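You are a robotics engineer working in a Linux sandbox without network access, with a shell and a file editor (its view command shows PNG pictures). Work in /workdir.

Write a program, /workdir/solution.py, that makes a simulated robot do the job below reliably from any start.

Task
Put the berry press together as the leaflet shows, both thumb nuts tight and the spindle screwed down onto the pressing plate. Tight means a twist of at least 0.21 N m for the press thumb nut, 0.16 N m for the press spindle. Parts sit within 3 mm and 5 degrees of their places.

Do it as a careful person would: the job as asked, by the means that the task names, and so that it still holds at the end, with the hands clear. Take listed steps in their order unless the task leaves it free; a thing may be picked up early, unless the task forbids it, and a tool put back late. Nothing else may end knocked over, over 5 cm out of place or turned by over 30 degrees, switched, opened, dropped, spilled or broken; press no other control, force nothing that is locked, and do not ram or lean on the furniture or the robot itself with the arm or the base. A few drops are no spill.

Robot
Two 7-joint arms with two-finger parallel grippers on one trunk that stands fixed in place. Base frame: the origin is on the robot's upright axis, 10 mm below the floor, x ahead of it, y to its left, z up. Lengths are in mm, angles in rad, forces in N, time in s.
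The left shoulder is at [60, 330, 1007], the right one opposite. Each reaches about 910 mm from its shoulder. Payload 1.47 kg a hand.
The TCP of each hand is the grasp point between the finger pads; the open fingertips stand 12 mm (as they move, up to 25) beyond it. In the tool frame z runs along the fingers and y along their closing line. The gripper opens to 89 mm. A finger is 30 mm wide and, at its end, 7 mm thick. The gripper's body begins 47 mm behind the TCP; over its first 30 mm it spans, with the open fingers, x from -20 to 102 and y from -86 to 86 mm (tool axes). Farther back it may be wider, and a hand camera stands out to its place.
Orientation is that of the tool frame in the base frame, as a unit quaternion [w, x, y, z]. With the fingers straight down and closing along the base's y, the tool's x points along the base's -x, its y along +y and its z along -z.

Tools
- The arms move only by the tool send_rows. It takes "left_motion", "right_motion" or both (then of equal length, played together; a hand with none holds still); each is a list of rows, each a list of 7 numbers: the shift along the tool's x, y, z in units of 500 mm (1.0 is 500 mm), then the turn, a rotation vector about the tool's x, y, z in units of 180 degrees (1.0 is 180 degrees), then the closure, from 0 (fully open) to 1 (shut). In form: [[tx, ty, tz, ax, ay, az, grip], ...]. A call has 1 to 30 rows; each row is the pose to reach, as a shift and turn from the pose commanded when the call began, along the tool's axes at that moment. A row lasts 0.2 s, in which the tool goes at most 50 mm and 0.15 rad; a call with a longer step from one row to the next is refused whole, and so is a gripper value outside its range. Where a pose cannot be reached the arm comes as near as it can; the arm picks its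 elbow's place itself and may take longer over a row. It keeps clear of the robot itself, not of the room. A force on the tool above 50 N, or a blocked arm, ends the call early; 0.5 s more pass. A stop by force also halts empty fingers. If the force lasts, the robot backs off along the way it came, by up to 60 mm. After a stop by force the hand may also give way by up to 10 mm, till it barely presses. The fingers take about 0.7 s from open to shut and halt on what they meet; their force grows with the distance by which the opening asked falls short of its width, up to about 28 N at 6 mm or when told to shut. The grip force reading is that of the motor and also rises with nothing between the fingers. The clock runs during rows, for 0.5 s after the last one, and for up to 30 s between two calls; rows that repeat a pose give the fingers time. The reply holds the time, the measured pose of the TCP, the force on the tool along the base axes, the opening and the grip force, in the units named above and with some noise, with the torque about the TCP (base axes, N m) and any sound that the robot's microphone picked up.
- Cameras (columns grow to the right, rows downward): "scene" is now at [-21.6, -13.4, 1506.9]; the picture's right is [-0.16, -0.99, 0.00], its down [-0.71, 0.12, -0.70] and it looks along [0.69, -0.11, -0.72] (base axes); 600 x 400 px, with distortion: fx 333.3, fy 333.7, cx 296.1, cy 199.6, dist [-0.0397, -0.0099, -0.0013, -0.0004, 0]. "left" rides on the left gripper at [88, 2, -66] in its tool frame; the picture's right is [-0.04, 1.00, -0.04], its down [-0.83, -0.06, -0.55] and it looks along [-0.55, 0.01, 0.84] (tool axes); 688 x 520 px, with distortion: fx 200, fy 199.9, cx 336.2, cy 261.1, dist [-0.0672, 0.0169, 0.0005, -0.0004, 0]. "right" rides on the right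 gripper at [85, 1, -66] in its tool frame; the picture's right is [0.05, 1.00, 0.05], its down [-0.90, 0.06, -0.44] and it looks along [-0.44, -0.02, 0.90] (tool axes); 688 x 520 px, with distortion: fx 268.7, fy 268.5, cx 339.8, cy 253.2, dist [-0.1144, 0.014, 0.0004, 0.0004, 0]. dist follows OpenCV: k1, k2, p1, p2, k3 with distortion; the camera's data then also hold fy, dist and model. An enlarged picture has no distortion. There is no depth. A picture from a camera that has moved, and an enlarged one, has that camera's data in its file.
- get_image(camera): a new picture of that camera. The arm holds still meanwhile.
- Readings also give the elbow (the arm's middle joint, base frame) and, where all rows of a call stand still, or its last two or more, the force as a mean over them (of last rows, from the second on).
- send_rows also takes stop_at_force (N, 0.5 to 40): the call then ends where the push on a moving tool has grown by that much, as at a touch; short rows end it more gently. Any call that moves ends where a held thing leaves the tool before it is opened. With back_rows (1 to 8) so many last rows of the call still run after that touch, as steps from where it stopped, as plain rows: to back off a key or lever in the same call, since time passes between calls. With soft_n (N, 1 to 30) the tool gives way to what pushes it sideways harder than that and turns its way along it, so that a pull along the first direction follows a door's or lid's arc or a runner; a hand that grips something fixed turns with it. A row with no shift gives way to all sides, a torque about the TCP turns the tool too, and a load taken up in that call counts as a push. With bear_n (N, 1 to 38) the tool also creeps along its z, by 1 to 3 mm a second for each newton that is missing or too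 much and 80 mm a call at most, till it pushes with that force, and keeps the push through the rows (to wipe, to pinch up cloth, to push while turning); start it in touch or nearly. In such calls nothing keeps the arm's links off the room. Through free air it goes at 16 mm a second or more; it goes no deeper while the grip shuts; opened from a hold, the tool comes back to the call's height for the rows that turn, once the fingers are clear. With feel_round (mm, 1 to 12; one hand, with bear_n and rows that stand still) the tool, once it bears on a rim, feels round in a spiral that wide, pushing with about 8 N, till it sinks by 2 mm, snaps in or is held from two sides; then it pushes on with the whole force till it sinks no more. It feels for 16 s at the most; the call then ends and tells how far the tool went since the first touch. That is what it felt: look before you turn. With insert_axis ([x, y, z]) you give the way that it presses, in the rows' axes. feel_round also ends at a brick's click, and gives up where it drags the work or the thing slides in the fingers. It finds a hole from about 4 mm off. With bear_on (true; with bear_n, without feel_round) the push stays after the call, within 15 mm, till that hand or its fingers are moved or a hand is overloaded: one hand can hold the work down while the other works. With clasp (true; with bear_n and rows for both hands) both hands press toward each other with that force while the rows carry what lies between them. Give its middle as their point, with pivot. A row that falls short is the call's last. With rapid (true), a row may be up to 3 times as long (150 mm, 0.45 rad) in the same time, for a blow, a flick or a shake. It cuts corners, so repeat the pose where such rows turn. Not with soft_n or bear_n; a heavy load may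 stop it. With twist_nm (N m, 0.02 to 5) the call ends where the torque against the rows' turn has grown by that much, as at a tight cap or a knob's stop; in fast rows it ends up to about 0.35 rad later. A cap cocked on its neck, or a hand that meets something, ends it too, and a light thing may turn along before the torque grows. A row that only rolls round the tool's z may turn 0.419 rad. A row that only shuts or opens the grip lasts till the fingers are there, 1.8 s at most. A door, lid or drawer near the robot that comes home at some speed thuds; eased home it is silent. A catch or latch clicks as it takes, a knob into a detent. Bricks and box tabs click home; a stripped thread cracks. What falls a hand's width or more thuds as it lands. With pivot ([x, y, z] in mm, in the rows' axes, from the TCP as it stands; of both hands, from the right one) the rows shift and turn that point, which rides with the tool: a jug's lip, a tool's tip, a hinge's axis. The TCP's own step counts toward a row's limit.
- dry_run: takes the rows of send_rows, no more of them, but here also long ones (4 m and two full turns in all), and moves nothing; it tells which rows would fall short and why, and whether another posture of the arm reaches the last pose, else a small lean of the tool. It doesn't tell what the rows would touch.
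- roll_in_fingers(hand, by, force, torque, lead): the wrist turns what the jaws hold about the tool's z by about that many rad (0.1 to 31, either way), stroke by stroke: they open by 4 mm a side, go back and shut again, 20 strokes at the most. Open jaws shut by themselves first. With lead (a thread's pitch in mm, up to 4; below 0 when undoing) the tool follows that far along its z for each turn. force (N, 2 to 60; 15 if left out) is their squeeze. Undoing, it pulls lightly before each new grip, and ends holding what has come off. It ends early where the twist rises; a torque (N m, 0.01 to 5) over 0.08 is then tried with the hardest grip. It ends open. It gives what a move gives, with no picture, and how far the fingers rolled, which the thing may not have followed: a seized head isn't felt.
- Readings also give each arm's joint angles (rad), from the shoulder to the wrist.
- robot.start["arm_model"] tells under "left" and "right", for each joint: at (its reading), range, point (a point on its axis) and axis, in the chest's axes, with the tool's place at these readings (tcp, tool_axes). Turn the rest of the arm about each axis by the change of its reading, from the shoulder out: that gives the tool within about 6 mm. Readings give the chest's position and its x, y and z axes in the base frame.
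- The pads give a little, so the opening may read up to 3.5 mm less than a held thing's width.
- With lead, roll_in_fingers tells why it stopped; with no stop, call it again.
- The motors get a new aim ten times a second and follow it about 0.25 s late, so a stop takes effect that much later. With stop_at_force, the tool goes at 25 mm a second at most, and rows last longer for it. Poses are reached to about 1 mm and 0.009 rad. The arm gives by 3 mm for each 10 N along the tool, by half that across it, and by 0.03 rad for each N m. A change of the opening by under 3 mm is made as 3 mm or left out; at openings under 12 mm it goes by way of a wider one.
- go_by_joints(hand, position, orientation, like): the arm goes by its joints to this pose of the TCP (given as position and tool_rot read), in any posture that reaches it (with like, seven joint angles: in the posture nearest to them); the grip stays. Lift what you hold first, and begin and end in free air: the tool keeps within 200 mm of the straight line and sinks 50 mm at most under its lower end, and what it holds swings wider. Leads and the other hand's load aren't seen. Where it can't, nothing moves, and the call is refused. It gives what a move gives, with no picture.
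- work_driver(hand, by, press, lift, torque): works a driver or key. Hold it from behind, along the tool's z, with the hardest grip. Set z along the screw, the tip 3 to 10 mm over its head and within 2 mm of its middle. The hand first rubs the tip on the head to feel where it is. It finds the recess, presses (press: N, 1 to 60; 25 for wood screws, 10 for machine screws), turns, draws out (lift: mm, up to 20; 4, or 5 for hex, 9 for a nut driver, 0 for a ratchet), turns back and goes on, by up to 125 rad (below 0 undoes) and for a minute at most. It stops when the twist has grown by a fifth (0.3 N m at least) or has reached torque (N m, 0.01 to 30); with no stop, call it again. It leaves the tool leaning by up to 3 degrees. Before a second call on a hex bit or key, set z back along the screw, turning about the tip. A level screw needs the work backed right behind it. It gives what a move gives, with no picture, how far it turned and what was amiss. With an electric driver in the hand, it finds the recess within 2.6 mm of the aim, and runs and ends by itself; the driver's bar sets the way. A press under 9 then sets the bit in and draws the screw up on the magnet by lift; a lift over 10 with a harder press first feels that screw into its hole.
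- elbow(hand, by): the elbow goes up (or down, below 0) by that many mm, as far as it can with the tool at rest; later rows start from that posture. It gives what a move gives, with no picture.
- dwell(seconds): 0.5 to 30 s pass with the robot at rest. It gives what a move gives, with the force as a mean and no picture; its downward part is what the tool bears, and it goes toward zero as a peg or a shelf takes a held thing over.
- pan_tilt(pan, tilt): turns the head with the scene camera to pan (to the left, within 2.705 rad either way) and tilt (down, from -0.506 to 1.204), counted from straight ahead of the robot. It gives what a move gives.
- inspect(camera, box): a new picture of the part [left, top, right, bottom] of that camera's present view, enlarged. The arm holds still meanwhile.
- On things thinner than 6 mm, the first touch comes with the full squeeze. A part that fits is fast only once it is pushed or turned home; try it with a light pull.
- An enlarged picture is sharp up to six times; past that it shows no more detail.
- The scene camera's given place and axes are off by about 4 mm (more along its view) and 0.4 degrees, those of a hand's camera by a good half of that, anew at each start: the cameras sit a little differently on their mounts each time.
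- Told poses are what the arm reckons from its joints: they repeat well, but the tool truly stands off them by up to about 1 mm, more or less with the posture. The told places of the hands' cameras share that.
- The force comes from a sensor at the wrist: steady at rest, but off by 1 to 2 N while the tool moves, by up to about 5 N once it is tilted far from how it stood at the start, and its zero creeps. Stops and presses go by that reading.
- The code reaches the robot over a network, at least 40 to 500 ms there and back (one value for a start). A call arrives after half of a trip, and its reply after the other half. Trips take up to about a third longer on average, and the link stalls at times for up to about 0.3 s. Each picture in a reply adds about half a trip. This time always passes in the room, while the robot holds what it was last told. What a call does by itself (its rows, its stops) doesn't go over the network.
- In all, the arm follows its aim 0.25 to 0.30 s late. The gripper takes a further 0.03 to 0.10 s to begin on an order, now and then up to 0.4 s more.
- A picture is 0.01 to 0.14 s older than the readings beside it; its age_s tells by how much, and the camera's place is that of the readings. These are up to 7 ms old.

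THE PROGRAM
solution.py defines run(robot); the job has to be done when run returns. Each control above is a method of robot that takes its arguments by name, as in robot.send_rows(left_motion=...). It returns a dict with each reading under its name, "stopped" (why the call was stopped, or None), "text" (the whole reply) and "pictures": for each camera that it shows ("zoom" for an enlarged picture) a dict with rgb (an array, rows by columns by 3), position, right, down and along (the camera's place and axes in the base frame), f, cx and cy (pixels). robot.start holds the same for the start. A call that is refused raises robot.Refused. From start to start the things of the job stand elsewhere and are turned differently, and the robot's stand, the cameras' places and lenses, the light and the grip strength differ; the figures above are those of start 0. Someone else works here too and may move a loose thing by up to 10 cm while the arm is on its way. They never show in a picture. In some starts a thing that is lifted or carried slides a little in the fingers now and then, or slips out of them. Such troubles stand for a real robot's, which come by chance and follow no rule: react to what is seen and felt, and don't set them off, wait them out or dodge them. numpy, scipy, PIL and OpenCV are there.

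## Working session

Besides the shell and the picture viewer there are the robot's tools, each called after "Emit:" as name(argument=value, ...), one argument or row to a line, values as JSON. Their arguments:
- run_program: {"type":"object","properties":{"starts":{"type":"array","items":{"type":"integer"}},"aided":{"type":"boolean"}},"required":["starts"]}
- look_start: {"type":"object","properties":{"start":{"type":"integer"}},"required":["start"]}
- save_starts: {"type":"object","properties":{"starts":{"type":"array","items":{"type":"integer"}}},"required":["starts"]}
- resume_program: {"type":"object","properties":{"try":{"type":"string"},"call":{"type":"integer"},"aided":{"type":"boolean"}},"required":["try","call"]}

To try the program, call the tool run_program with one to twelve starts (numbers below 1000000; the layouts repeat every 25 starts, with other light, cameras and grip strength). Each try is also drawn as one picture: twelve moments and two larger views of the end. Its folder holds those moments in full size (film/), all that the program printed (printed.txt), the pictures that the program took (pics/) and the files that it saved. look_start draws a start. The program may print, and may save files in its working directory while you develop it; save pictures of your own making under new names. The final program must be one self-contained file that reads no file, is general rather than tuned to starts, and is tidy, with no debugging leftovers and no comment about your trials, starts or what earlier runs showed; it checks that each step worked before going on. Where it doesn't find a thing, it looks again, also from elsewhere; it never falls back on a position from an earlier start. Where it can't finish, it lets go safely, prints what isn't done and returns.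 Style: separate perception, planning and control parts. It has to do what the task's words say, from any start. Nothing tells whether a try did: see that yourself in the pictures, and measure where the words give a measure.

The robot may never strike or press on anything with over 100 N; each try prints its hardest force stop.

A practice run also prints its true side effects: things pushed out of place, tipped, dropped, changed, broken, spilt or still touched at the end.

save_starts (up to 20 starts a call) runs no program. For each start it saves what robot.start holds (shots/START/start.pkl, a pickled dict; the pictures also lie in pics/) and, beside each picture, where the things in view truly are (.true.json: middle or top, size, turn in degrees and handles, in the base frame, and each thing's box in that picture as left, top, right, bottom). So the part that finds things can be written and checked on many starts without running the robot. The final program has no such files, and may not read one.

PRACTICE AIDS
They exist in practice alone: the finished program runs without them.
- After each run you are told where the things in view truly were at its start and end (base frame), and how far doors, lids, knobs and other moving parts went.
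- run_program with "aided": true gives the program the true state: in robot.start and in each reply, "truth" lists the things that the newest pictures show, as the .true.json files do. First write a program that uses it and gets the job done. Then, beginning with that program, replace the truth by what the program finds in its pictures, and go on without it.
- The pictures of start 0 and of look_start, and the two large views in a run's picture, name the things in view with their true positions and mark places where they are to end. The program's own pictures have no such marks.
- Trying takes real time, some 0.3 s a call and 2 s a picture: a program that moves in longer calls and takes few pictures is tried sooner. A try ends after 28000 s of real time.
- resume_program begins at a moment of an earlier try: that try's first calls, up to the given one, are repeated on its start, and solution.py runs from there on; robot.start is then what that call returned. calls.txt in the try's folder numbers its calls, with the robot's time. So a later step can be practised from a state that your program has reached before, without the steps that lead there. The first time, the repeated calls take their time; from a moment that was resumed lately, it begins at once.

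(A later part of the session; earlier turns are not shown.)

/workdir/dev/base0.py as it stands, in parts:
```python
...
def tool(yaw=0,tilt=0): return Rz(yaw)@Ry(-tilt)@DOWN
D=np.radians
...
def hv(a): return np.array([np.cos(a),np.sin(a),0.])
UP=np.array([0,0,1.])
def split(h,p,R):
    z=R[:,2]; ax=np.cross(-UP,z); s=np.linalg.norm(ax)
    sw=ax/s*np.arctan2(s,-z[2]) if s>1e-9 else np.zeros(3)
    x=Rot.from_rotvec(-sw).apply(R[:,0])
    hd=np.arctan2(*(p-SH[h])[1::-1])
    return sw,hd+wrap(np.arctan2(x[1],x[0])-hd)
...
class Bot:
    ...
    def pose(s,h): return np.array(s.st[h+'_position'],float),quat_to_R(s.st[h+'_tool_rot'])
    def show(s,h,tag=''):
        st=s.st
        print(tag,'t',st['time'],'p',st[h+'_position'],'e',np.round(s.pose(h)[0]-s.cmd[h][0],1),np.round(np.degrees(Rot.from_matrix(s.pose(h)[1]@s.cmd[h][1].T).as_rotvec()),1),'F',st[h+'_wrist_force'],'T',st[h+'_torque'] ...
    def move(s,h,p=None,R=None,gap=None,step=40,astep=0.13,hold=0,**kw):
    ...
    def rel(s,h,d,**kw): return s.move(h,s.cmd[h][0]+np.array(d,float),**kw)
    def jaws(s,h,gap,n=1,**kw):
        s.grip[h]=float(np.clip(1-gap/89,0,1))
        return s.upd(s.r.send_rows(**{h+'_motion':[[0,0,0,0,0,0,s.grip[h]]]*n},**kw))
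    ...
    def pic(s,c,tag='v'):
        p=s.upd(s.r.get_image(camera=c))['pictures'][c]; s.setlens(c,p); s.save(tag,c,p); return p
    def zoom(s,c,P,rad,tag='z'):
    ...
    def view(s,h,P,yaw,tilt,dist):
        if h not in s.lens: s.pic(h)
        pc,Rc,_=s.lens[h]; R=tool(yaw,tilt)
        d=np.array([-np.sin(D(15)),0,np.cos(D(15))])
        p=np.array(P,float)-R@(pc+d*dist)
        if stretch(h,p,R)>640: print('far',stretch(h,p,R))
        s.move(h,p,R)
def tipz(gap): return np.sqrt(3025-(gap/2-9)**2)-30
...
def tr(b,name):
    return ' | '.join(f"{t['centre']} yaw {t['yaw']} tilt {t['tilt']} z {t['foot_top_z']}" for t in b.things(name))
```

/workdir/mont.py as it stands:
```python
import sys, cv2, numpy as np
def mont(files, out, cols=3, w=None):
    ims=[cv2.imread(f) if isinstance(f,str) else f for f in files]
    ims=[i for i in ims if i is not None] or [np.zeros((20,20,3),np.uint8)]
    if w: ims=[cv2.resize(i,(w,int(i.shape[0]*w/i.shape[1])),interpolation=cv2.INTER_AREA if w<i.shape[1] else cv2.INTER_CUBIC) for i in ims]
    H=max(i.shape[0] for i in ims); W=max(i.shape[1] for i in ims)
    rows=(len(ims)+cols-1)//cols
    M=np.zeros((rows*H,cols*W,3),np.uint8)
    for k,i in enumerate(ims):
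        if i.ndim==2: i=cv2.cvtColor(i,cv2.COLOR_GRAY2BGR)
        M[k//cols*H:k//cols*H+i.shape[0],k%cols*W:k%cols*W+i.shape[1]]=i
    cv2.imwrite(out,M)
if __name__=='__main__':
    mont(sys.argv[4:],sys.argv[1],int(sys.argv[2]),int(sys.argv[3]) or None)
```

View /workdir/v/a.png

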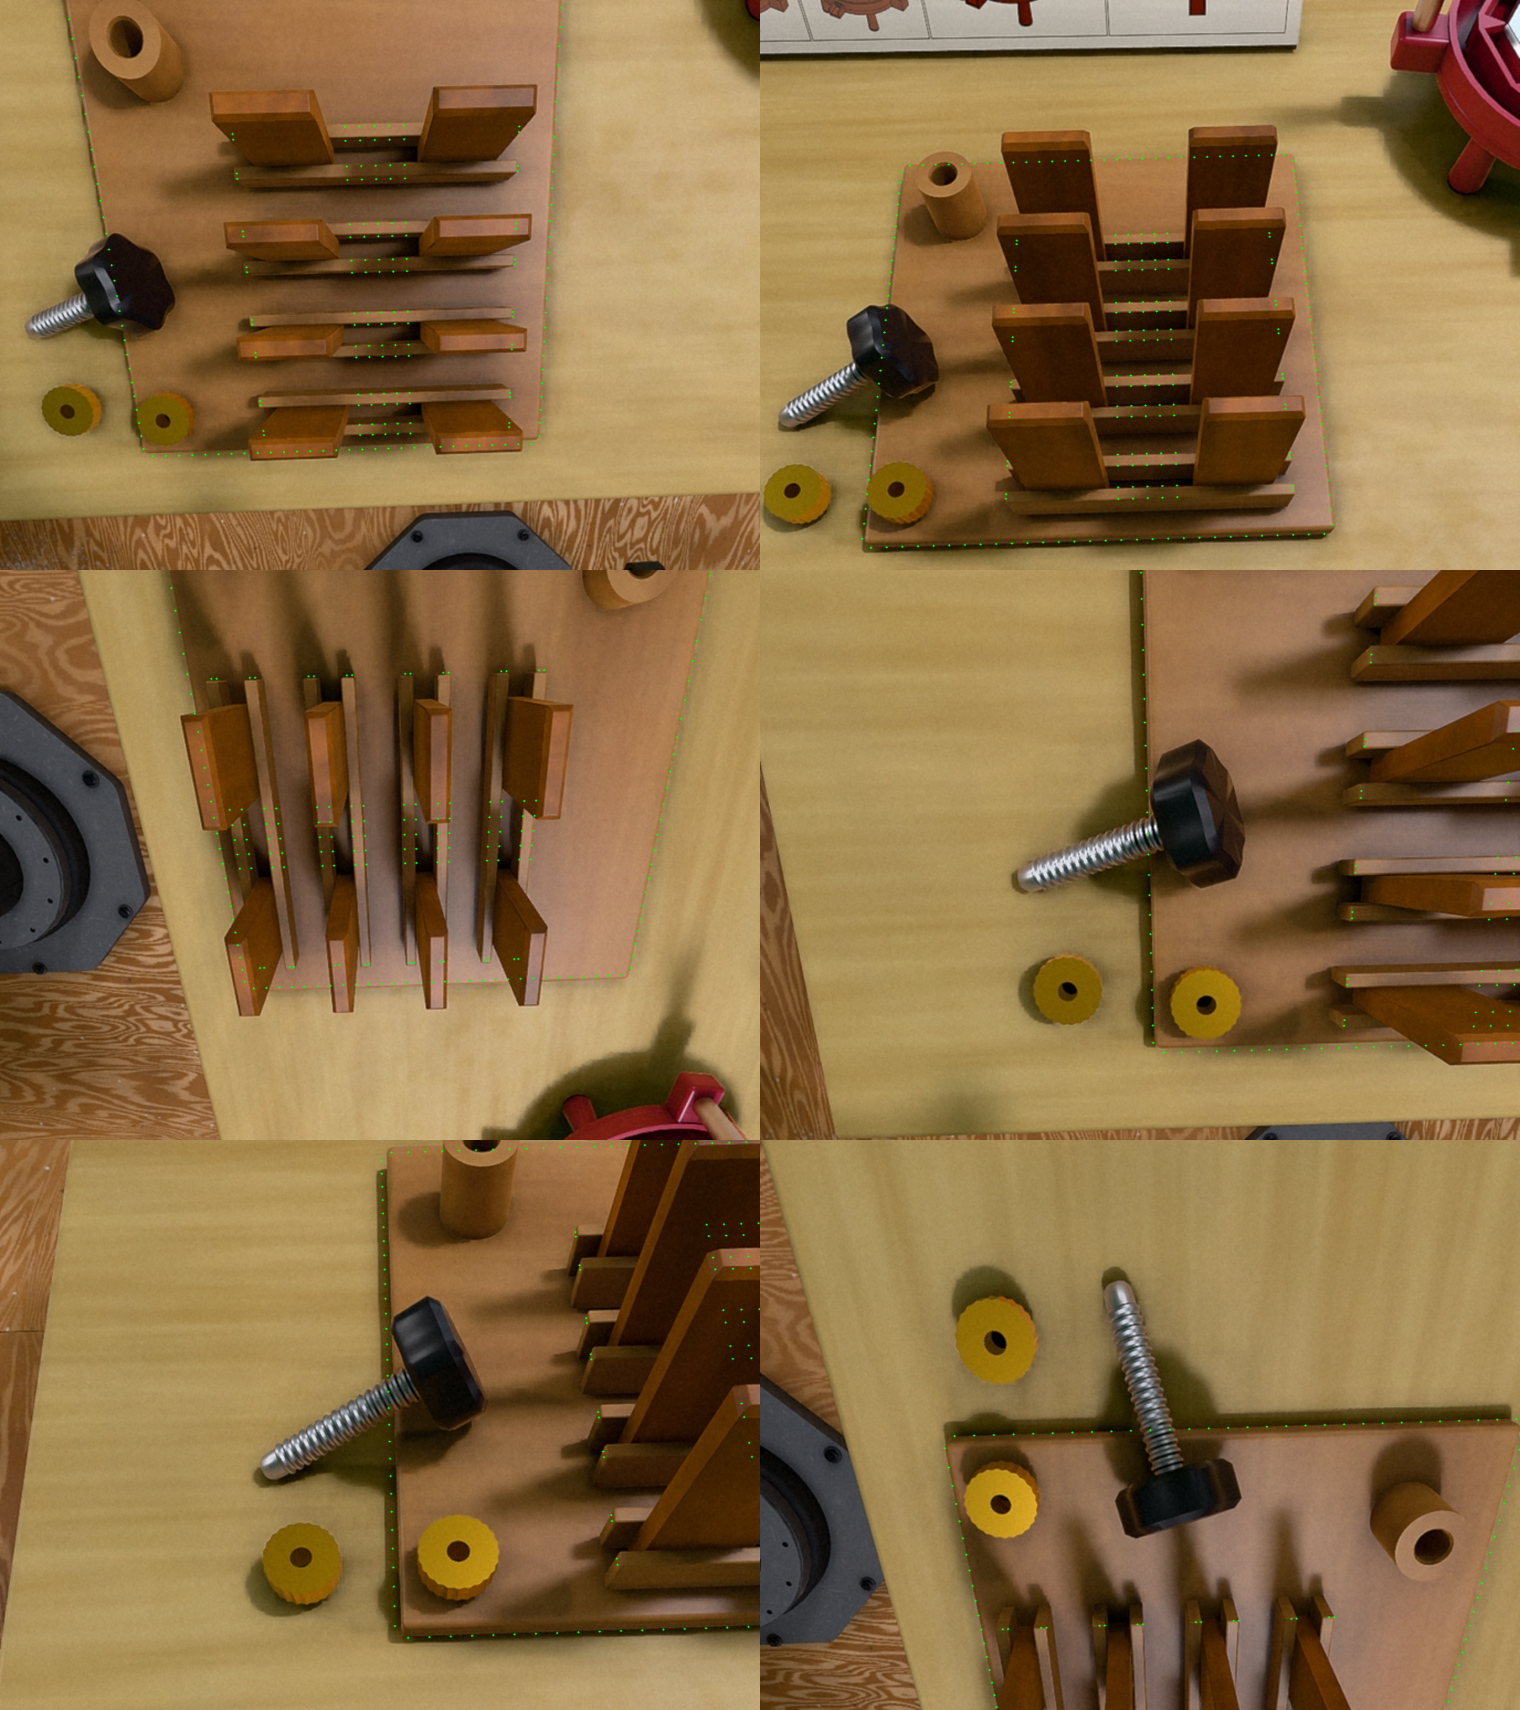

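```bash
cd /workdir
python3 - <<'EOF'
import json,numpy as np
for s in range(12):
    T={}
    for c in('scene','left','right'):
        for t in json.load(open(f'shots/{s}/pics/000_{c}.true.json'))['things']: T[(t['name'],tuple(t['centre']))]=t
    print('--',s)
    for n in ['press pan','basket stave','basket hoop','pressing plate','press beam','press thumb nut','press spindle']:
        print('  ',n.split()[-1],' '.join(f"({t['centre'][0]:.0f},{t['centre'][1]:.0f},{t['foot_top_z'][0]:.0f};{t['yaw']:.0f}"+(f"/{t['tilt']}" if t['tilt'] else '')+')' for t in T.values() if t['name']==n),end='' if n not in('basket stave','press pan','press spindle') else '\n')
EOF
python3 mont.py v/a.png 3 600 shots/{0,1,2,3,4,5,6,7,8,9,10,11}/pics/000_scene.png
```

```text
-- 0
   pan (842,-128,750;-103)
   stave (590,188,762;89) (588,104,762;89) (634,187,762;89) (632,103,762;89) (679,186,762;-91) (677,102,762;-91) (724,185,762;-91) (722,101,762;-91)
   hoop (715,-503,763;-91)   plate (759,-320,763;143)   beam (599,-409,774;-109)   nut (591,275,762;-139) (597,335,750;-88)   spindle (656,309,732;106/66)
-- 1
   pan (880,-122,733;-89)
   stave (567,205,745;92) (572,126,745;-85) (592,221,745;93) (613,128,745;93) (650,209,745;-87) (655,131,745;-87) (692,212,745;-87) (696,133,745;-87)
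   hoop (756,-478,745;-89)   plate (755,-323,745;-89)   beam (638,-434,755;-78)   nut (632,365,734;-107) (626,265,745;-170)   spindle (766,300,728;168/86)
-- 2
   pan (776,-61,745;-78)
   stave (560,237,757;94) (548,141,757;91) (603,240,757;94) (609,158,757;94) (646,243,757;-86) (652,161,757;-86) (690,246,757;-86) (695,164,757;-86)
   hoop (744,-444,758;-86)   plate (736,-278,758;-86)   beam (612,-357,769;94)   nut (730,348,757;-8) (562,368,745;-73)   spindle (668,395,727;-62/76)
-- 3
   pan (738,-233,731;-87)
   stave (550,76,743;89) (548,-8,743;89) (595,75,743;-90) (593,-9,743;89) (639,74,743;-91) (637,-10,743;-91) (683,73,743;-91) (682,-11,743;-91)
   hoop (652,-586,743;-94)   plate (666,-435,743;-94)   beam (523,-499,754;88)   nut (577,251,731;173) (642,243,731;105)   spindle (535,163,713;149/67)
-- 4
   pan (759,-95,730;-80)
   stave (536,213,742;95) (544,122,742;95) (579,216,742;93) (586,135,742;95) (622,220,742;-85) (630,138,742;-85) (666,224,742;-85) (673,142,742;-85)
   hoop (735,-464,743;-85)   plate (723,-300,743;-85)   beam (593,-418,754;97)   nut (604,265,742;-25) (626,345,730;100)   spindle (533,383,705;-156/76)
-- 5
   pan (756,-295,740;-101)
   stave (603,76,752;76) (584,-2,752;76) (645,66,752;76) (625,-12,752;-105) (686,55,752;-104) (667,-23,752;-104) (727,45,752;-104) (708,-33,752;-104)
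   hoop (551,-628,753;-108)   plate (630,-510,753;-124)   beam (447,-528,764;-125)   nut (704,207,740;149) (619,232,740;-48)   spindle (829,182,721;15/76)
-- 6
   pan (822,-138,739;-89)
   stave (592,183,750;91) (592,104,750;91) (633,183,750;91) (634,104,750;91) (675,183,750;-89) (676,105,750;-89) (716,184,750;-89) (717,105,750;-89)
   hoop (730,-517,751;-96)   plate (750,-347,751;-96)   beam (626,-423,761;91)   nut (678,305,739;72) (721,252,750;-43)   spindle (585,281,718;104/67)
-- 7
   pan (843,-185,734;-95)
   stave (563,145,745;89) (579,70,745;89) (623,149,745;89) (621,69,745;89) (665,148,745;-91) (664,69,745;-91) (707,148,745;-91) (706,68,745;-91)
   hoop (717,-542,745;-88)   plate (674,-394,745;-105)   beam (599,-491,755;106)   nut (706,305,734;18) (613,211,745;-144)   spindle (577,304,716;134/76)
-- 8
   pan (793,-232,748;-87)
   stave (555,89,760;84) (546,6,760;84) (599,85,760;84) (571,-8,760;86) (643,80,760;-96) (634,-3,760;-96) (687,75,760;-96) (678,-8,760;-96)
   hoop (650,-590,760;-94)   plate (664,-436,760;-94)   beam (514,-532,769;74)   nut (647,145,760;-55) (551,236,748;133)   spindle (537,174,730;133/66)
-- 9
   pan (815,-90,743;-88)
   stave (596,214,754;91) (597,135,754;91) (638,214,754;91) (639,135,754;91) (680,215,754;-89) (681,136,754;-89) (722,216,754;-89) (723,136,754;-89)
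   hoop (751,-451,755;-86)   plate (775,-271,755;173)   beam (604,-389,765;108)   nut (638,367,743;-156) (779,367,743;61)   spindle (744,275,754;119)
-- 10
   pan (781,-39,741;-72)
   stave (548,250,752;-94) (542,166,752;86) (590,247,752;-94) (584,169,752;-92) (631,244,752;-94) (625,166,752;-94) (673,241,752;-94) (667,162,752;-94)
   hoop (736,-407,752;-84)   plate (708,-268,752;106)   beam (589,-349,752;81/3)   nut (537,384,741;-77) (520,305,736;-80/25)   spindle (689,427,716;-90/76)
-- 11
   pan (809,-279,740;-93)
   stave (575,47,752;84) (566,-34,752;84) (618,42,752;84) (609,-38,752;84) (660,37,752;-96) (651,-43,752;-96) (703,32,752;-96) (694,-48,752;-96)
   hoop (634,-641,752;-96)   plate (656,-471,752;-96)   beam (493,-557,751;-122/4)   nut (658,88,752;-177) (571,179,740;-149)   spindle (642,230,718;-83/76)
```

View /workdir/v/a.png

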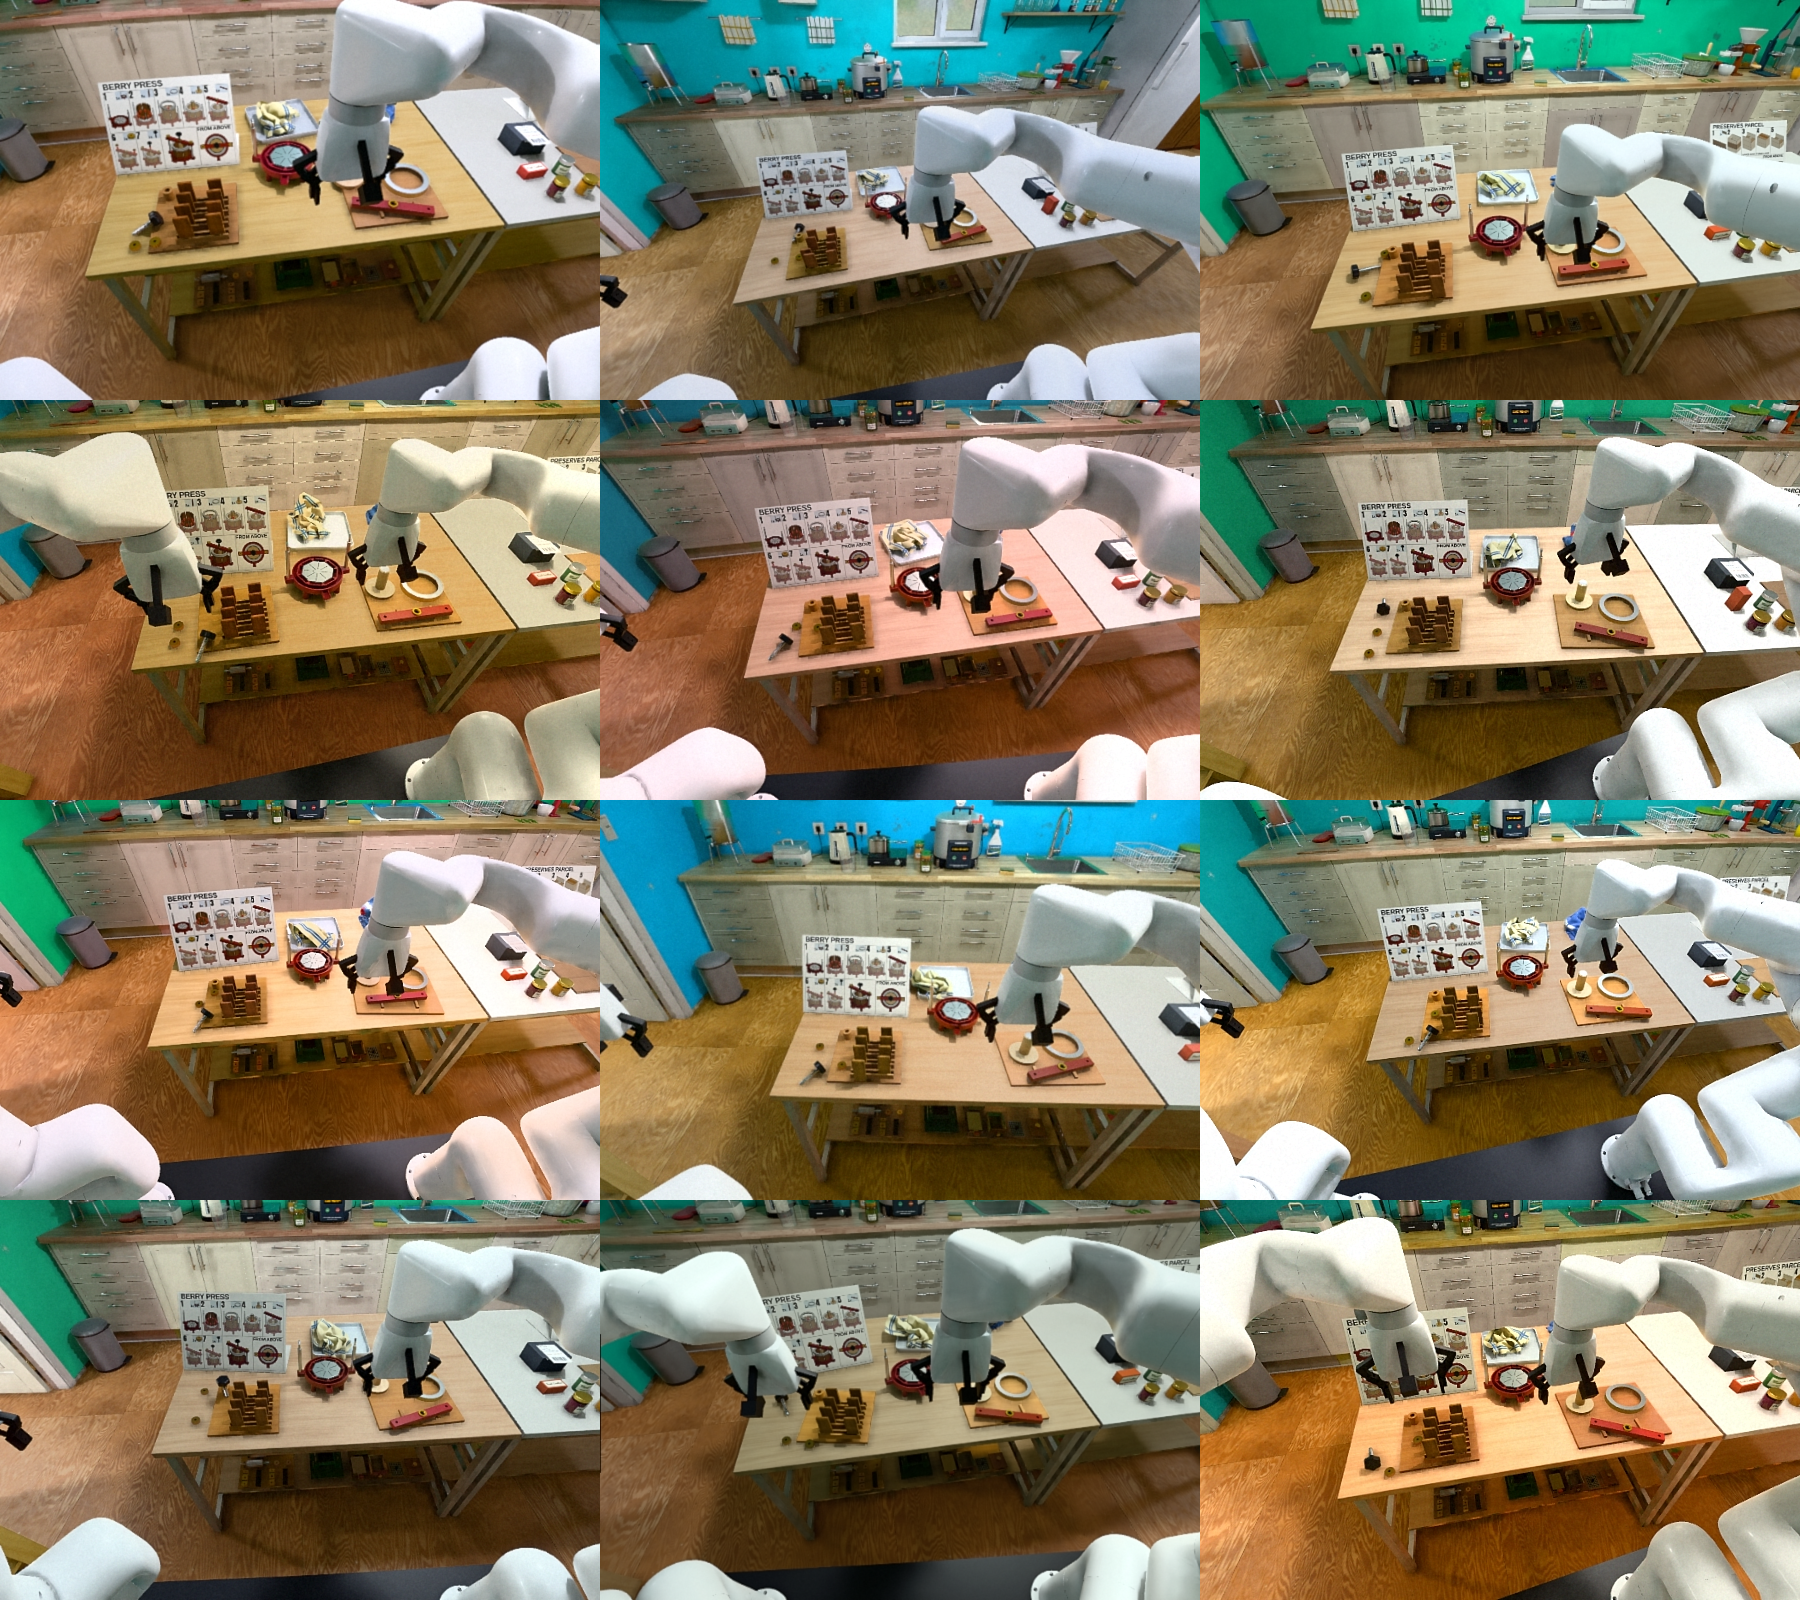

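```bash
cd /workdir && grep -v "hover\|grip " runs/011_start0/printed.txt | cut -c1-260 | tail -32; head -3 runs/011_start0/calls.txt; tail -3 runs/011_start0/calls.txt; tail -12 runs/012_start0/calls.txt | cut -c1-150; cat dev/t5.py
```

```text
resync
resync
resync
resync
in t 159.2 p [616.3, -120.7, 918.3] e [0. 0. 0.] [0. 0. 0.] F [0.0, 0.1, 0.2] T [-0.03, 0.01, 0.0] gap 0.0 gf 22.7 j7 1.859 stop None
  dz 20.308890084531185
resync
resync
left 67.5 89 0 [590. 188. 861.] 621
in t 190.8 p [626.3, -37.4, 894.0] e [-0.   0.4 -0.4] [ 0.   0.1 -0.1] F [0.1, 0.0, -0.2] T [0.0, 0.01, 0.01] gap 0.0 gf 22.7 j7 -0.042 stop None
  dz -4.399999999999977
left 22.5 89 15 [634. 187. 861.] 612
in t 222.2 p [651.5, -73.4, 894.2] e [ 0.  -1.4  0.2] [-0.6 -0.3 -0. ] F [1.5, -3.2, -0.8] T [-0.32, -0.1, -0.03] gap 10.1 gf 27.9 j7 -0.89 stop None
  dz -3.7911099154687236
  res [60.  -0.1 93.6] -90.25 0 [792.0, 892.0]
left -157.5 89 0 [679. 186. 861.] 589
in t 252.2 p [536.3, -100.3, 893.3] e [-0.1 -0.1 -1.1] [ 0.3 -0.2  0.1] F [0.0, -0.1, -0.6] T [0.0, 0.01, 0.01] gap 10.1 gf 27.8 j7 2.368 stop None
  dz -5.100000000000023
  res [58.6 -0.  93.6] 89.75 0 [792.0, 892.0]
left 157.5 89 0 [677. 102. 861.] 600
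in t 280.8 p [543.8, -56.5, 893.5] e [-0.7 -0.9 -0.9] [ 0.1 -0.1 -0. ] F [0.2, -1.5, -0.5] T [-0.04, 0.0, -0.01] gap 10.1 gf 27.8 j7 -1.428 stop None
  dz -4.899999999999977
  res [59.1 -0.7 93.6] -90.25 0 [792.0, 892.0]
left -67.5 -91 20 [724. 185. 861.] 615
in t 306.8 p [604.0, -145.5, 909.9] e [0. 0. 0.] [0. 0. 0.] F [2.4, -0.3, -0.4] T [0.05, 0.1, 0.12] gap 10.1 gf 27.8 j7 1.072 stop the force on the tool changed by as much
  dz 12.223688550569136
  res [59.8  0.  93.6] 89.75 0 [792.0, 892.0]
left 112.5 89 -15 [722. 101. 861.] 621
in t 342.3 p [579.1, -31.0, 913.1] e [0. 0. 0.] [0. 0. 0.] F [0.0, 0.0, 0.1] T [0.06, -0.01, 0.02] gap 10.1 gf 27.8 j7 -2.053 stop the force on the tool changed by as much
  dz 15.108890084531254
  res [63.3 15.2 98.6] -90.25 27 [794.0, 901.0]
[590.0, 246.0, 794.0] yaw 92.0 tilt 73 z [761.0, 827.0] | [588.0, 104.0, 811.0] yaw 89.0 tilt 0 z [762.0, 861.0] | [653.0, -75.0, 842.0] yaw -78.0 tilt 0 z [792.0, 892.0] | [632.0, 103.0, 811.0] yaw 89.0 tilt 0 z [762.0, 861.0] | [537.0, -100.0, 842.0] yaw -78
1 5.1 s send_rows
2 6.6 s send_rows
3 11.8 s send_rows
184 344.9 s send_rows
185 345.2 s get_image
186 347.2 s send_rows
95 185.2 s go_by_joints
96 190.5 s send_rows
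97 191.6 s send_rows
98 195.6 s send_rows
99 195.9 s get_image
100 196.3 s inspect
101 200.7 s send_rows
102 200.9 s inspect
103 203.3 s send_rows
104 203.7 s inspect
105 205.8 s send_rows
106 206.2 s inspect
def run(robot):
    b=Bot(robot); h='left'
    r=b.rel(h,UP*45,step=15); b.show(h); print(r['stopped'])
    r=b.rel(h,UP*175); b.show(h); print(r['stopped'], [k for k in r if 'left_' not in k and 'right_' not in k], r['text'][-150:])
    b.move('right',[400,-420,1050],tool(0,0)); print(b.st['right_joint angles'])
    q=Rot.from_matrix(tool(0,0)).as_quat()
    try:
        r=b.upd(robot.go_by_joints(hand='right',position=[420,-330,1080],orientation=[q[3],*q[:3]],like=[0,-.4,0,1.9,0,1.4,0])); print(r['time'],r['stopped'],b.st['right_joint angles'],b.st['right_elbow'])
    except robot.Refused as e: print(e)
    b.cmd['right']=b.pose('right')
    b.move('right',[420,-200,1040],tool(D(90),D(80))); b.show('right'); print(b.st['right_joint angles'])
    for yaw,gap in((0,89),(-90,89),(-90,30),(-90,8)):
        b.move(h,[420,250,1040],tool(D(yaw)),gap=gap,hold=4); b.show(h)
        b.zoom('right',[420,250,1120],130,'grip')
```

```bash
cd /workdir && ls runs && sed -n 45,62p runs/011_start0/calls.txt && sed -n 84,96p runs/012_start0/calls.txt
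```

```text
002_start0
003_start0
004_start0
005_start0
006_start0
007_start0
008_start0
009_start0
010_start0
011_start0
012_start0
45 107.3 s send_rows
46 109.5 s send_rows
47 109.8 s inspect
48 114.8 s send_rows
49 115.1 s inspect
50 115.5 s get_image
51 118.9 s send_rows
52 121.6 s send_rows
53 125.5 s send_rows
54 126.7 s send_rows
55 127.1 s get_image
56 129.3 s send_rows
57 130.5 s send_rows
58 131.5 s send_rows
59 132.6 s send_rows
60 133.7 s send_rows
61 137.4 s send_rows
62 137.7 s get_image
84 161.8 s get_image
85 163.0 s send_rows
86 166.6 s send_rows
87 169.8 s send_rows
88 171.7 s send_rows
89 171.9 s get_image
90 174.7 s send_rows
91 175.9 s send_rows
92 177.3 s send_rows
93 179.1 s send_rows
94 180.7 s send_rows
95 185.2 s go_by_joints
96 190.5 s send_rows
```

```bash
cd /workdir && python3 -c "
import pickle;P=pickle.load(open('dev/P0.pkl','rb'));print({k:round(float(P[k]),2) for k in('x','y','z','yaw')})" && cat > dev/t6.py <<'EOF'
def run(robot):
    b=Bot(robot); h='right'
    c=np.array([594.3,-87.6,748.4]); fw=D(-10.25)
    b.move('left',[420,400,1080],tool(0,0),gap=89)
    def under(tag,off,rad):
        b.move(h,[420,-280,1080],tool(D(90),0)); b.move(h,[420,-200,1080],tool(D(90),D(80))); b.show(h,'shown')
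        P=b.cmd[h][0]+b.cmd[h][1]@np.array(off,float)
        for yaw,tilt in((-90,85),(-125,80)):
            b.view('left',P,D(yaw),D(tilt),230); b.zoom('left',P,rad,tag)
        b.move('left',[420,400,1080],tool(D(-60),0)); b.move(h,[420,-280,1080],tool(D(90),0))
    # hoop
    p=np.array([714.4-63.5,-502.7,782.2-16+tipz(21)]); R=tool(D(90))
    b.move(h,p+UP*130,R,gap=40); b.move(h,p+UP*25); b.move(h,p,stop_at_force=6); b.jaws(h,0,3); b.show(h,'hoop grip')
    b.rel(h,UP*30,step=10,hold=3); b.show(h,'hoop up'); b.pic(h,'hoop'); print(tr(b,'basket hoop'))
    b.rel(h,UP*170)
    under('hoopunder',[0,63.5 if (R[:,1][0]>0) else -63.5,20],85)
    b.move(h,p+UP*200,R); b.move(h,p+UP*10); b.move(h,p-UP*2,stop_at_force=6); b.jaws(h,40); b.rel(h,UP*160)
    # plate
    R=tool(0,D(8)); p=np.array([758.6,-319.3,852])
    b.move(h,p+UP*70,R,gap=60); b.move(h,p,step=20); b.jaws(h,0,3); b.show(h,'plate grip')
    b.rel(h,UP*30,step=10,hold=3); b.show(h,'plate up')
    b.move(h,[600,-320,1075]); b.move(h,[*c[:2],1075]); b.move(h,[*c[:2],920]); b.pic(h,'plate')
    b.move(h,[*c[:2],895],stop_at_force=5); b.show(h,'plate down'); b.jaws(h,60); b.rel(h,UP*120)
    # beam
    R=tool(D(70.72)); p=np.array([598.7,-409,775+tipz(32)])
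    b.move(h,[*p[:2],1020],R); b.move(h,p+UP*35); b.move(h,p,stop_at_force=6); b.jaws(h,0,3); b.show(h,'beam grip')
    b.rel(h,UP*30,step=10,hold=3); b.show(h,'beam up'); b.pic(h,'beam'); b.rel(h,UP*200)
    under('beamunder',[0,0,25],125)
    R=tool(fw+D(90)); z=c[2]+202+tipz(32)+1
    b.move(h,[*c[:2],z+70],R); b.move(h,[*c[:2],z+8],R,hold=2); b.pic(h,'beamhover'); b.zoom('scene',c+UP*200,110,'beamhover'); print(tr(b,'press beam'))
    b.move(h,[*c[:2],z-40],R,stop_at_force=8,step=3); b.show(h,'beam down'); print('dz',b.pose(h)[0][2]-z)
    if b.pose(h)[0][2]-z>-28:
        r=b.move(h,hold=10,bear_n=8,feel_round=3); b.show(h,'felt'); print(r['text'][-400:])
    b.jaws(h,60); b.rel(h,UP*80); b.pic(h,'beamon'); print(tr(b,'press beam'),tr(b,'pressing plate'))
    b.move(h,[420,-430,1080],tool(0,0))
    # nut
    h='left'; P=np.array([640,310,765])
    for yaw,tilt in((0,10),(0,40),(-80,10)):
        b.view(h,P,D(yaw),D(tilt),260); b.zoom(h,P,90,'small')
    R=tool(D(-90)); p=np.array([597.6,335.6,753+tipz(30)])
    b.move(h,p+UP*150,R,gap=50); b.move(h,p+UP*25); b.move(h,p,stop_at_force=6); b.jaws(h,0,3); b.show(h,'nut grip')
    b.rel(h,UP*30,step=10,hold=3); b.show(h,'nut up'); b.rel(h,UP*200)
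    q=c+hv(fw+D(90))*104.1+UP*(202+tipz(30)+3); R=tool(D(-10))
    b.move(h,q+UP*25,R); b.move(h,q+UP*8,hold=2); b.pic(h,'nuthover'); b.zoom(h,q-UP*20,35,'nuthover'); b.zoom('scene',q-UP*20,35,'nuthover')
    b.move(h,q-UP*15,stop_at_force=3,step=2); b.show(h,'nut down'); print('dz',b.pose(h)[0][2]-q[2]); b.pic(h,'nuton'); print(tr(b,'press thumb nut'))
EOF
cat dev/base0.py dev/t6.py > solution.py
```

```text
{'x': 594.29, 'y': -87.56, 'z': 748.41, 'yaw': -10.27}
```

Emit:
resume_program(
  try="012_start0",
  call=95,
  aided=true,
)

```text
start 0: the program ran to its end; ended at 342 s after 78 calls; force stops 0; side effects: the hand isn't clear of bp beam; picture: runs/013_start0/film.png
truly, at the start (base frame, mm): press pan middle [842.0, -128.0, 850.0], turned -103.0 degrees; basket stave middle [590.0, 188.0, 811.0], turned 89.0 degrees; basket stave middle [588.0, 104.0, 811.0], turned 89.0 degrees; basket stave middle [634.0, 187.0, 811.0], turned 89.0 degrees; basket stave middle [632.0, 103.0, 811.0], turned 89.0 degrees; basket stave middle [679.0, 186.0, 811.0], turned -91.0 degrees; basket stave middle [677.0, 102.0, 811.0], turned -91.0 degrees; basket stave middle [724.0, 185.0, 811.0], turned -91.0 degrees; basket stave middle [722.0, 101.0, 811.0], turned -91.0 degrees; basket hoop middle [715.0, -503.0, 772.0], turned -91.0 degrees; pressing plate middle [759.0, -320.0, 813.0], turned 143.0 degrees; press beam middle [599.0, -409.0, 785.0], turned -109.0 degrees; press thumb nut middle [591.0, 275.0, 770.0], turned -139.0 degrees; press thumb nut middle [597.0, 335.0, 758.0], turned -88.0 degrees; press spindle middle [656.0, 309.0, 772.0], turned 106.0 degrees
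truly, at the end (base frame, mm): press pan middle [581.0, -85.0, 850.0], turned -100.0 degrees; basket stave middle [588.0, 122.0, 807.0], turned 89.0 degrees; basket stave middle [587.0, 52.0, 801.0], turned 89.0 degrees; basket stave middle [634.0, 187.0, 811.0], turned 89.0 degrees; basket stave middle [632.0, 103.0, 811.0], turned 89.0 degrees; basket stave middle [679.0, 186.0, 811.0], turned -91.0 degrees; basket stave middle [677.0, 102.0, 811.0], turned -91.0 degrees; basket stave middle [724.0, 185.0, 811.0], turned -91.0 degrees; basket stave middle [722.0, 101.0, 811.0], turned -91.0 degrees; basket hoop middle [715.0, -502.0, 772.0], turned -91.0 degrees; pressing plate middle [596.0, -86.0, 860.0], turned 139.0 degrees; press beam middle [594.0, -86.0, 930.0], turned -100.0 degrees; press thumb nut middle [591.0, 275.0, 770.0], turned -139.0 degrees; press thumb nut middle [598.0, 335.0, 758.0], turned -87.0 degrees; press spindle middle [646.0, 308.0, 772.0], turned 157.0 degrees; stave board middle [689.0, 171.0, 773.0], turned -91.0 degrees
hoop grip t 198.8 p [651.1, -502.0, 791.4] e [0.2 0.7 0.2] [ 0.1  0.2 -0.1] F [-1.6, 0.1, 2.5] T [0.01, 0.24, 0.0] gap 19.2 gf 28.3 j7 -1.906 stop None
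hoop up t 200.8 p [651.8, -501.9, 820.7] e [ 0.9  0.8 -0.5] [ 0.2 -0.  -0.1] F [0.5, 0.1, -1.2] T [-0.02, 0.15, 0.0] gap 19.2 gf 28.0 j7 -1.902 stop None
[716.0, -502.0, 805.0] yaw -91.0 tilt 3 z [791.0, 819.0]
shown t 209.7 p [420.0, -200.2, 1079.3] e [ 0.  -0.2 -0.7] [ 0.   0.1 -0. ] F [0.2, 0.2, -1.5] T [0.03, 0.08, 0.03] gap 19.2 gf 27.8 j7 -2.217 stop None
plate grip t 246.1 p [759.3, -318.9, 851.4] e [ 0.7  0.4 -0.6] [ 0.3 -0.   0. ] F [0.7, -0.3, 0.1] T [0.03, 0.06, -0.01] gap 35.5 gf 27.2 j7 -0.126 stop None
plate up t 248.1 p [759.2, -318.3, 881.2] e [ 0.6  1.  -0.8] [0.2 0.1 0. ] F [0.4, -0.1, -1.7] T [0.02, 0.06, 0.0] gap 35.5 gf 28.4 j7 -0.113 stop None
plate down t 256.7 p [596.1, -86.7, 900.3] e [0. 0. 0.] [0. 0. 0.] F [0.5, -0.3, 0.0] T [0.02, 0.03, 0.0] gap 35.3 gf 28.0 j7 0.419 stop  the force on the tool changed by as muc
beam grip t 268.8 p [597.1, -409.7, 800.4] e [-1.6 -0.7  0.8] [-0.   0.3  0.1] F [0.8, -0.4, 0.1] T [0.13, 0.07, -0.02] gap 31.7 gf 28.4 j7 -1.513 stop None
beam up t 270.8 p [597.2, -409.8, 829.8] e [-1.5 -0.8  0.2] [-0.   0.3  0.2] F [0.2, 0.0, -3.8] T [0.0, 0.04, 0.0] gap 31.7 gf 28.0 j7 -1.494 stop None
shown t 278.1 p [419.7, -200.2, 1081.1] e [-0.3 -0.2  1.1] [-0.1  0.3 -0.4] F [0.0, 0.2, -4.1] T [-0.02, 0.0, 0.0] gap 31.7 gf 27.5 j7 -2.164 stop None
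[594.0, -86.0, 969.0] yaw -101.0 tilt 0 z [957.0, 981.0]
beam down t 304.9 p [593.7, -87.4, 945.5] e [0. 0. 0.] [0. 0. 0.] F [0.2, -0.5, -2.2] T [0.13, 0.01, 0.0] gap 31.7 gf 27.9 j7 -0.965 stop : the force on the tool changed by as mu
dz -30.452726787943448
[594.0, -86.0, 930.0] yaw -100.0 tilt 0 z [918.0, 942.0] [596.0, -86.0, 860.0] yaw 139.0 tilt 0 z [810.0, 910.0]
nut grip t 329.6 p [598.5, 336.3, 778.9] e [0.9 0.7 1.2] [ 0.2 -0.3 -0.1] F [0.1, -0.3, -0.3] T [0.03, 0.02, 0.01] gap 29.5 gf 28.0 j7 -1.892 stop None
nut up t 331.0 p [597.8, 336.7, 809.4] e [0. 0. 0.] [0. 0. 0.] F [0.1, -0.2, -0.3] T [0.01, 0.01, -0.01] gap 0.0 gf 20.0 j7 -1.857 stop the held thing left the tool; the comman
nut down t 341.2 p [612.8, 14.8, 976.0] e [0. 0. 0.] [0. 0. 0.] F [0.4, -0.2, -0.2] T [0.03, 0.05, 0.01] gap 0.0 gf 19.9 j7 0.115 stop the force on the tool changed by as much
dz -2.0717477313465906
[591.0, 275.0, 770.0] yaw -139.0 tilt 0 z [762.0, 778.0] | [598.0, 335.0, 758.0] yaw -87.0 tilt 0 z [750.0, 766.0]
```

```bash
cd /workdir && ls runs/013_start0/*.jpg && python3 mont.py v/a.png 3 600 runs/013_start0/*under*.jpg runs/013_start0/*hoop_r*.jpg runs/013_start0/*beamhover*.jpg runs/013_start0/*small*.jpg runs/013_start0/*nuthover*.jpg; cat runs/012_start0/printed.txt | head -5 | cut -c1-400
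```

```text
runs/013_start0/001_hoop_right.jpg
runs/013_start0/002_v_left.jpg
runs/013_start0/003_hoopunder_left.jpg
runs/013_start0/004_hoopunder_left.jpg
runs/013_start0/005_plate_right.jpg
runs/013_start0/006_beam_right.jpg
runs/013_start0/007_beamunder_left.jpg
runs/013_start0/008_beamunder_left.jpg
runs/013_start0/009_beamhover_right.jpg
runs/013_start0/010_v_scene.jpg
runs/013_start0/011_beamhover_scene.jpg
runs/013_start0/012_beamon_right.jpg
runs/013_start0/013_small_left.jpg
runs/013_start0/014_small_left.jpg
runs/013_start0/015_small_left.jpg
runs/013_start0/016_nuthover_left.jpg
runs/013_start0/017_nuthover_left.jpg
runs/013_start0/018_nuthover_scene.jpg
runs/013_start0/019_nuton_left.jpg
 t 177.3 p [589.2, 188.3, 905.3] e [-0.5 -0.1  0.1] [0. 0. 0.] F [0.3, 0.0, -0.7] T [0.0, 0.04, 0.0] gap 10.1 gf 27.9 j7 1.679 stop None
None
 t 179.1 p [588.7, 187.7, 1080.0] e [-1.  -0.7 -0.2] [ 0.1  0.1 -0. ] F [0.4, 0.0, -0.6] T [-0.01, 0.05, 0.0] gap 10.1 gf 28.2 j7 1.724 stop None
None ['stopped', 'text', 'time', "left joints allow a turn about the tool's z of", 'chest position', 'chest axes', 'head pan, tilt', 'truth', 'pictures'] 887, -1.396]
chest position: [0.2, 0.1, 1007.1]
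```

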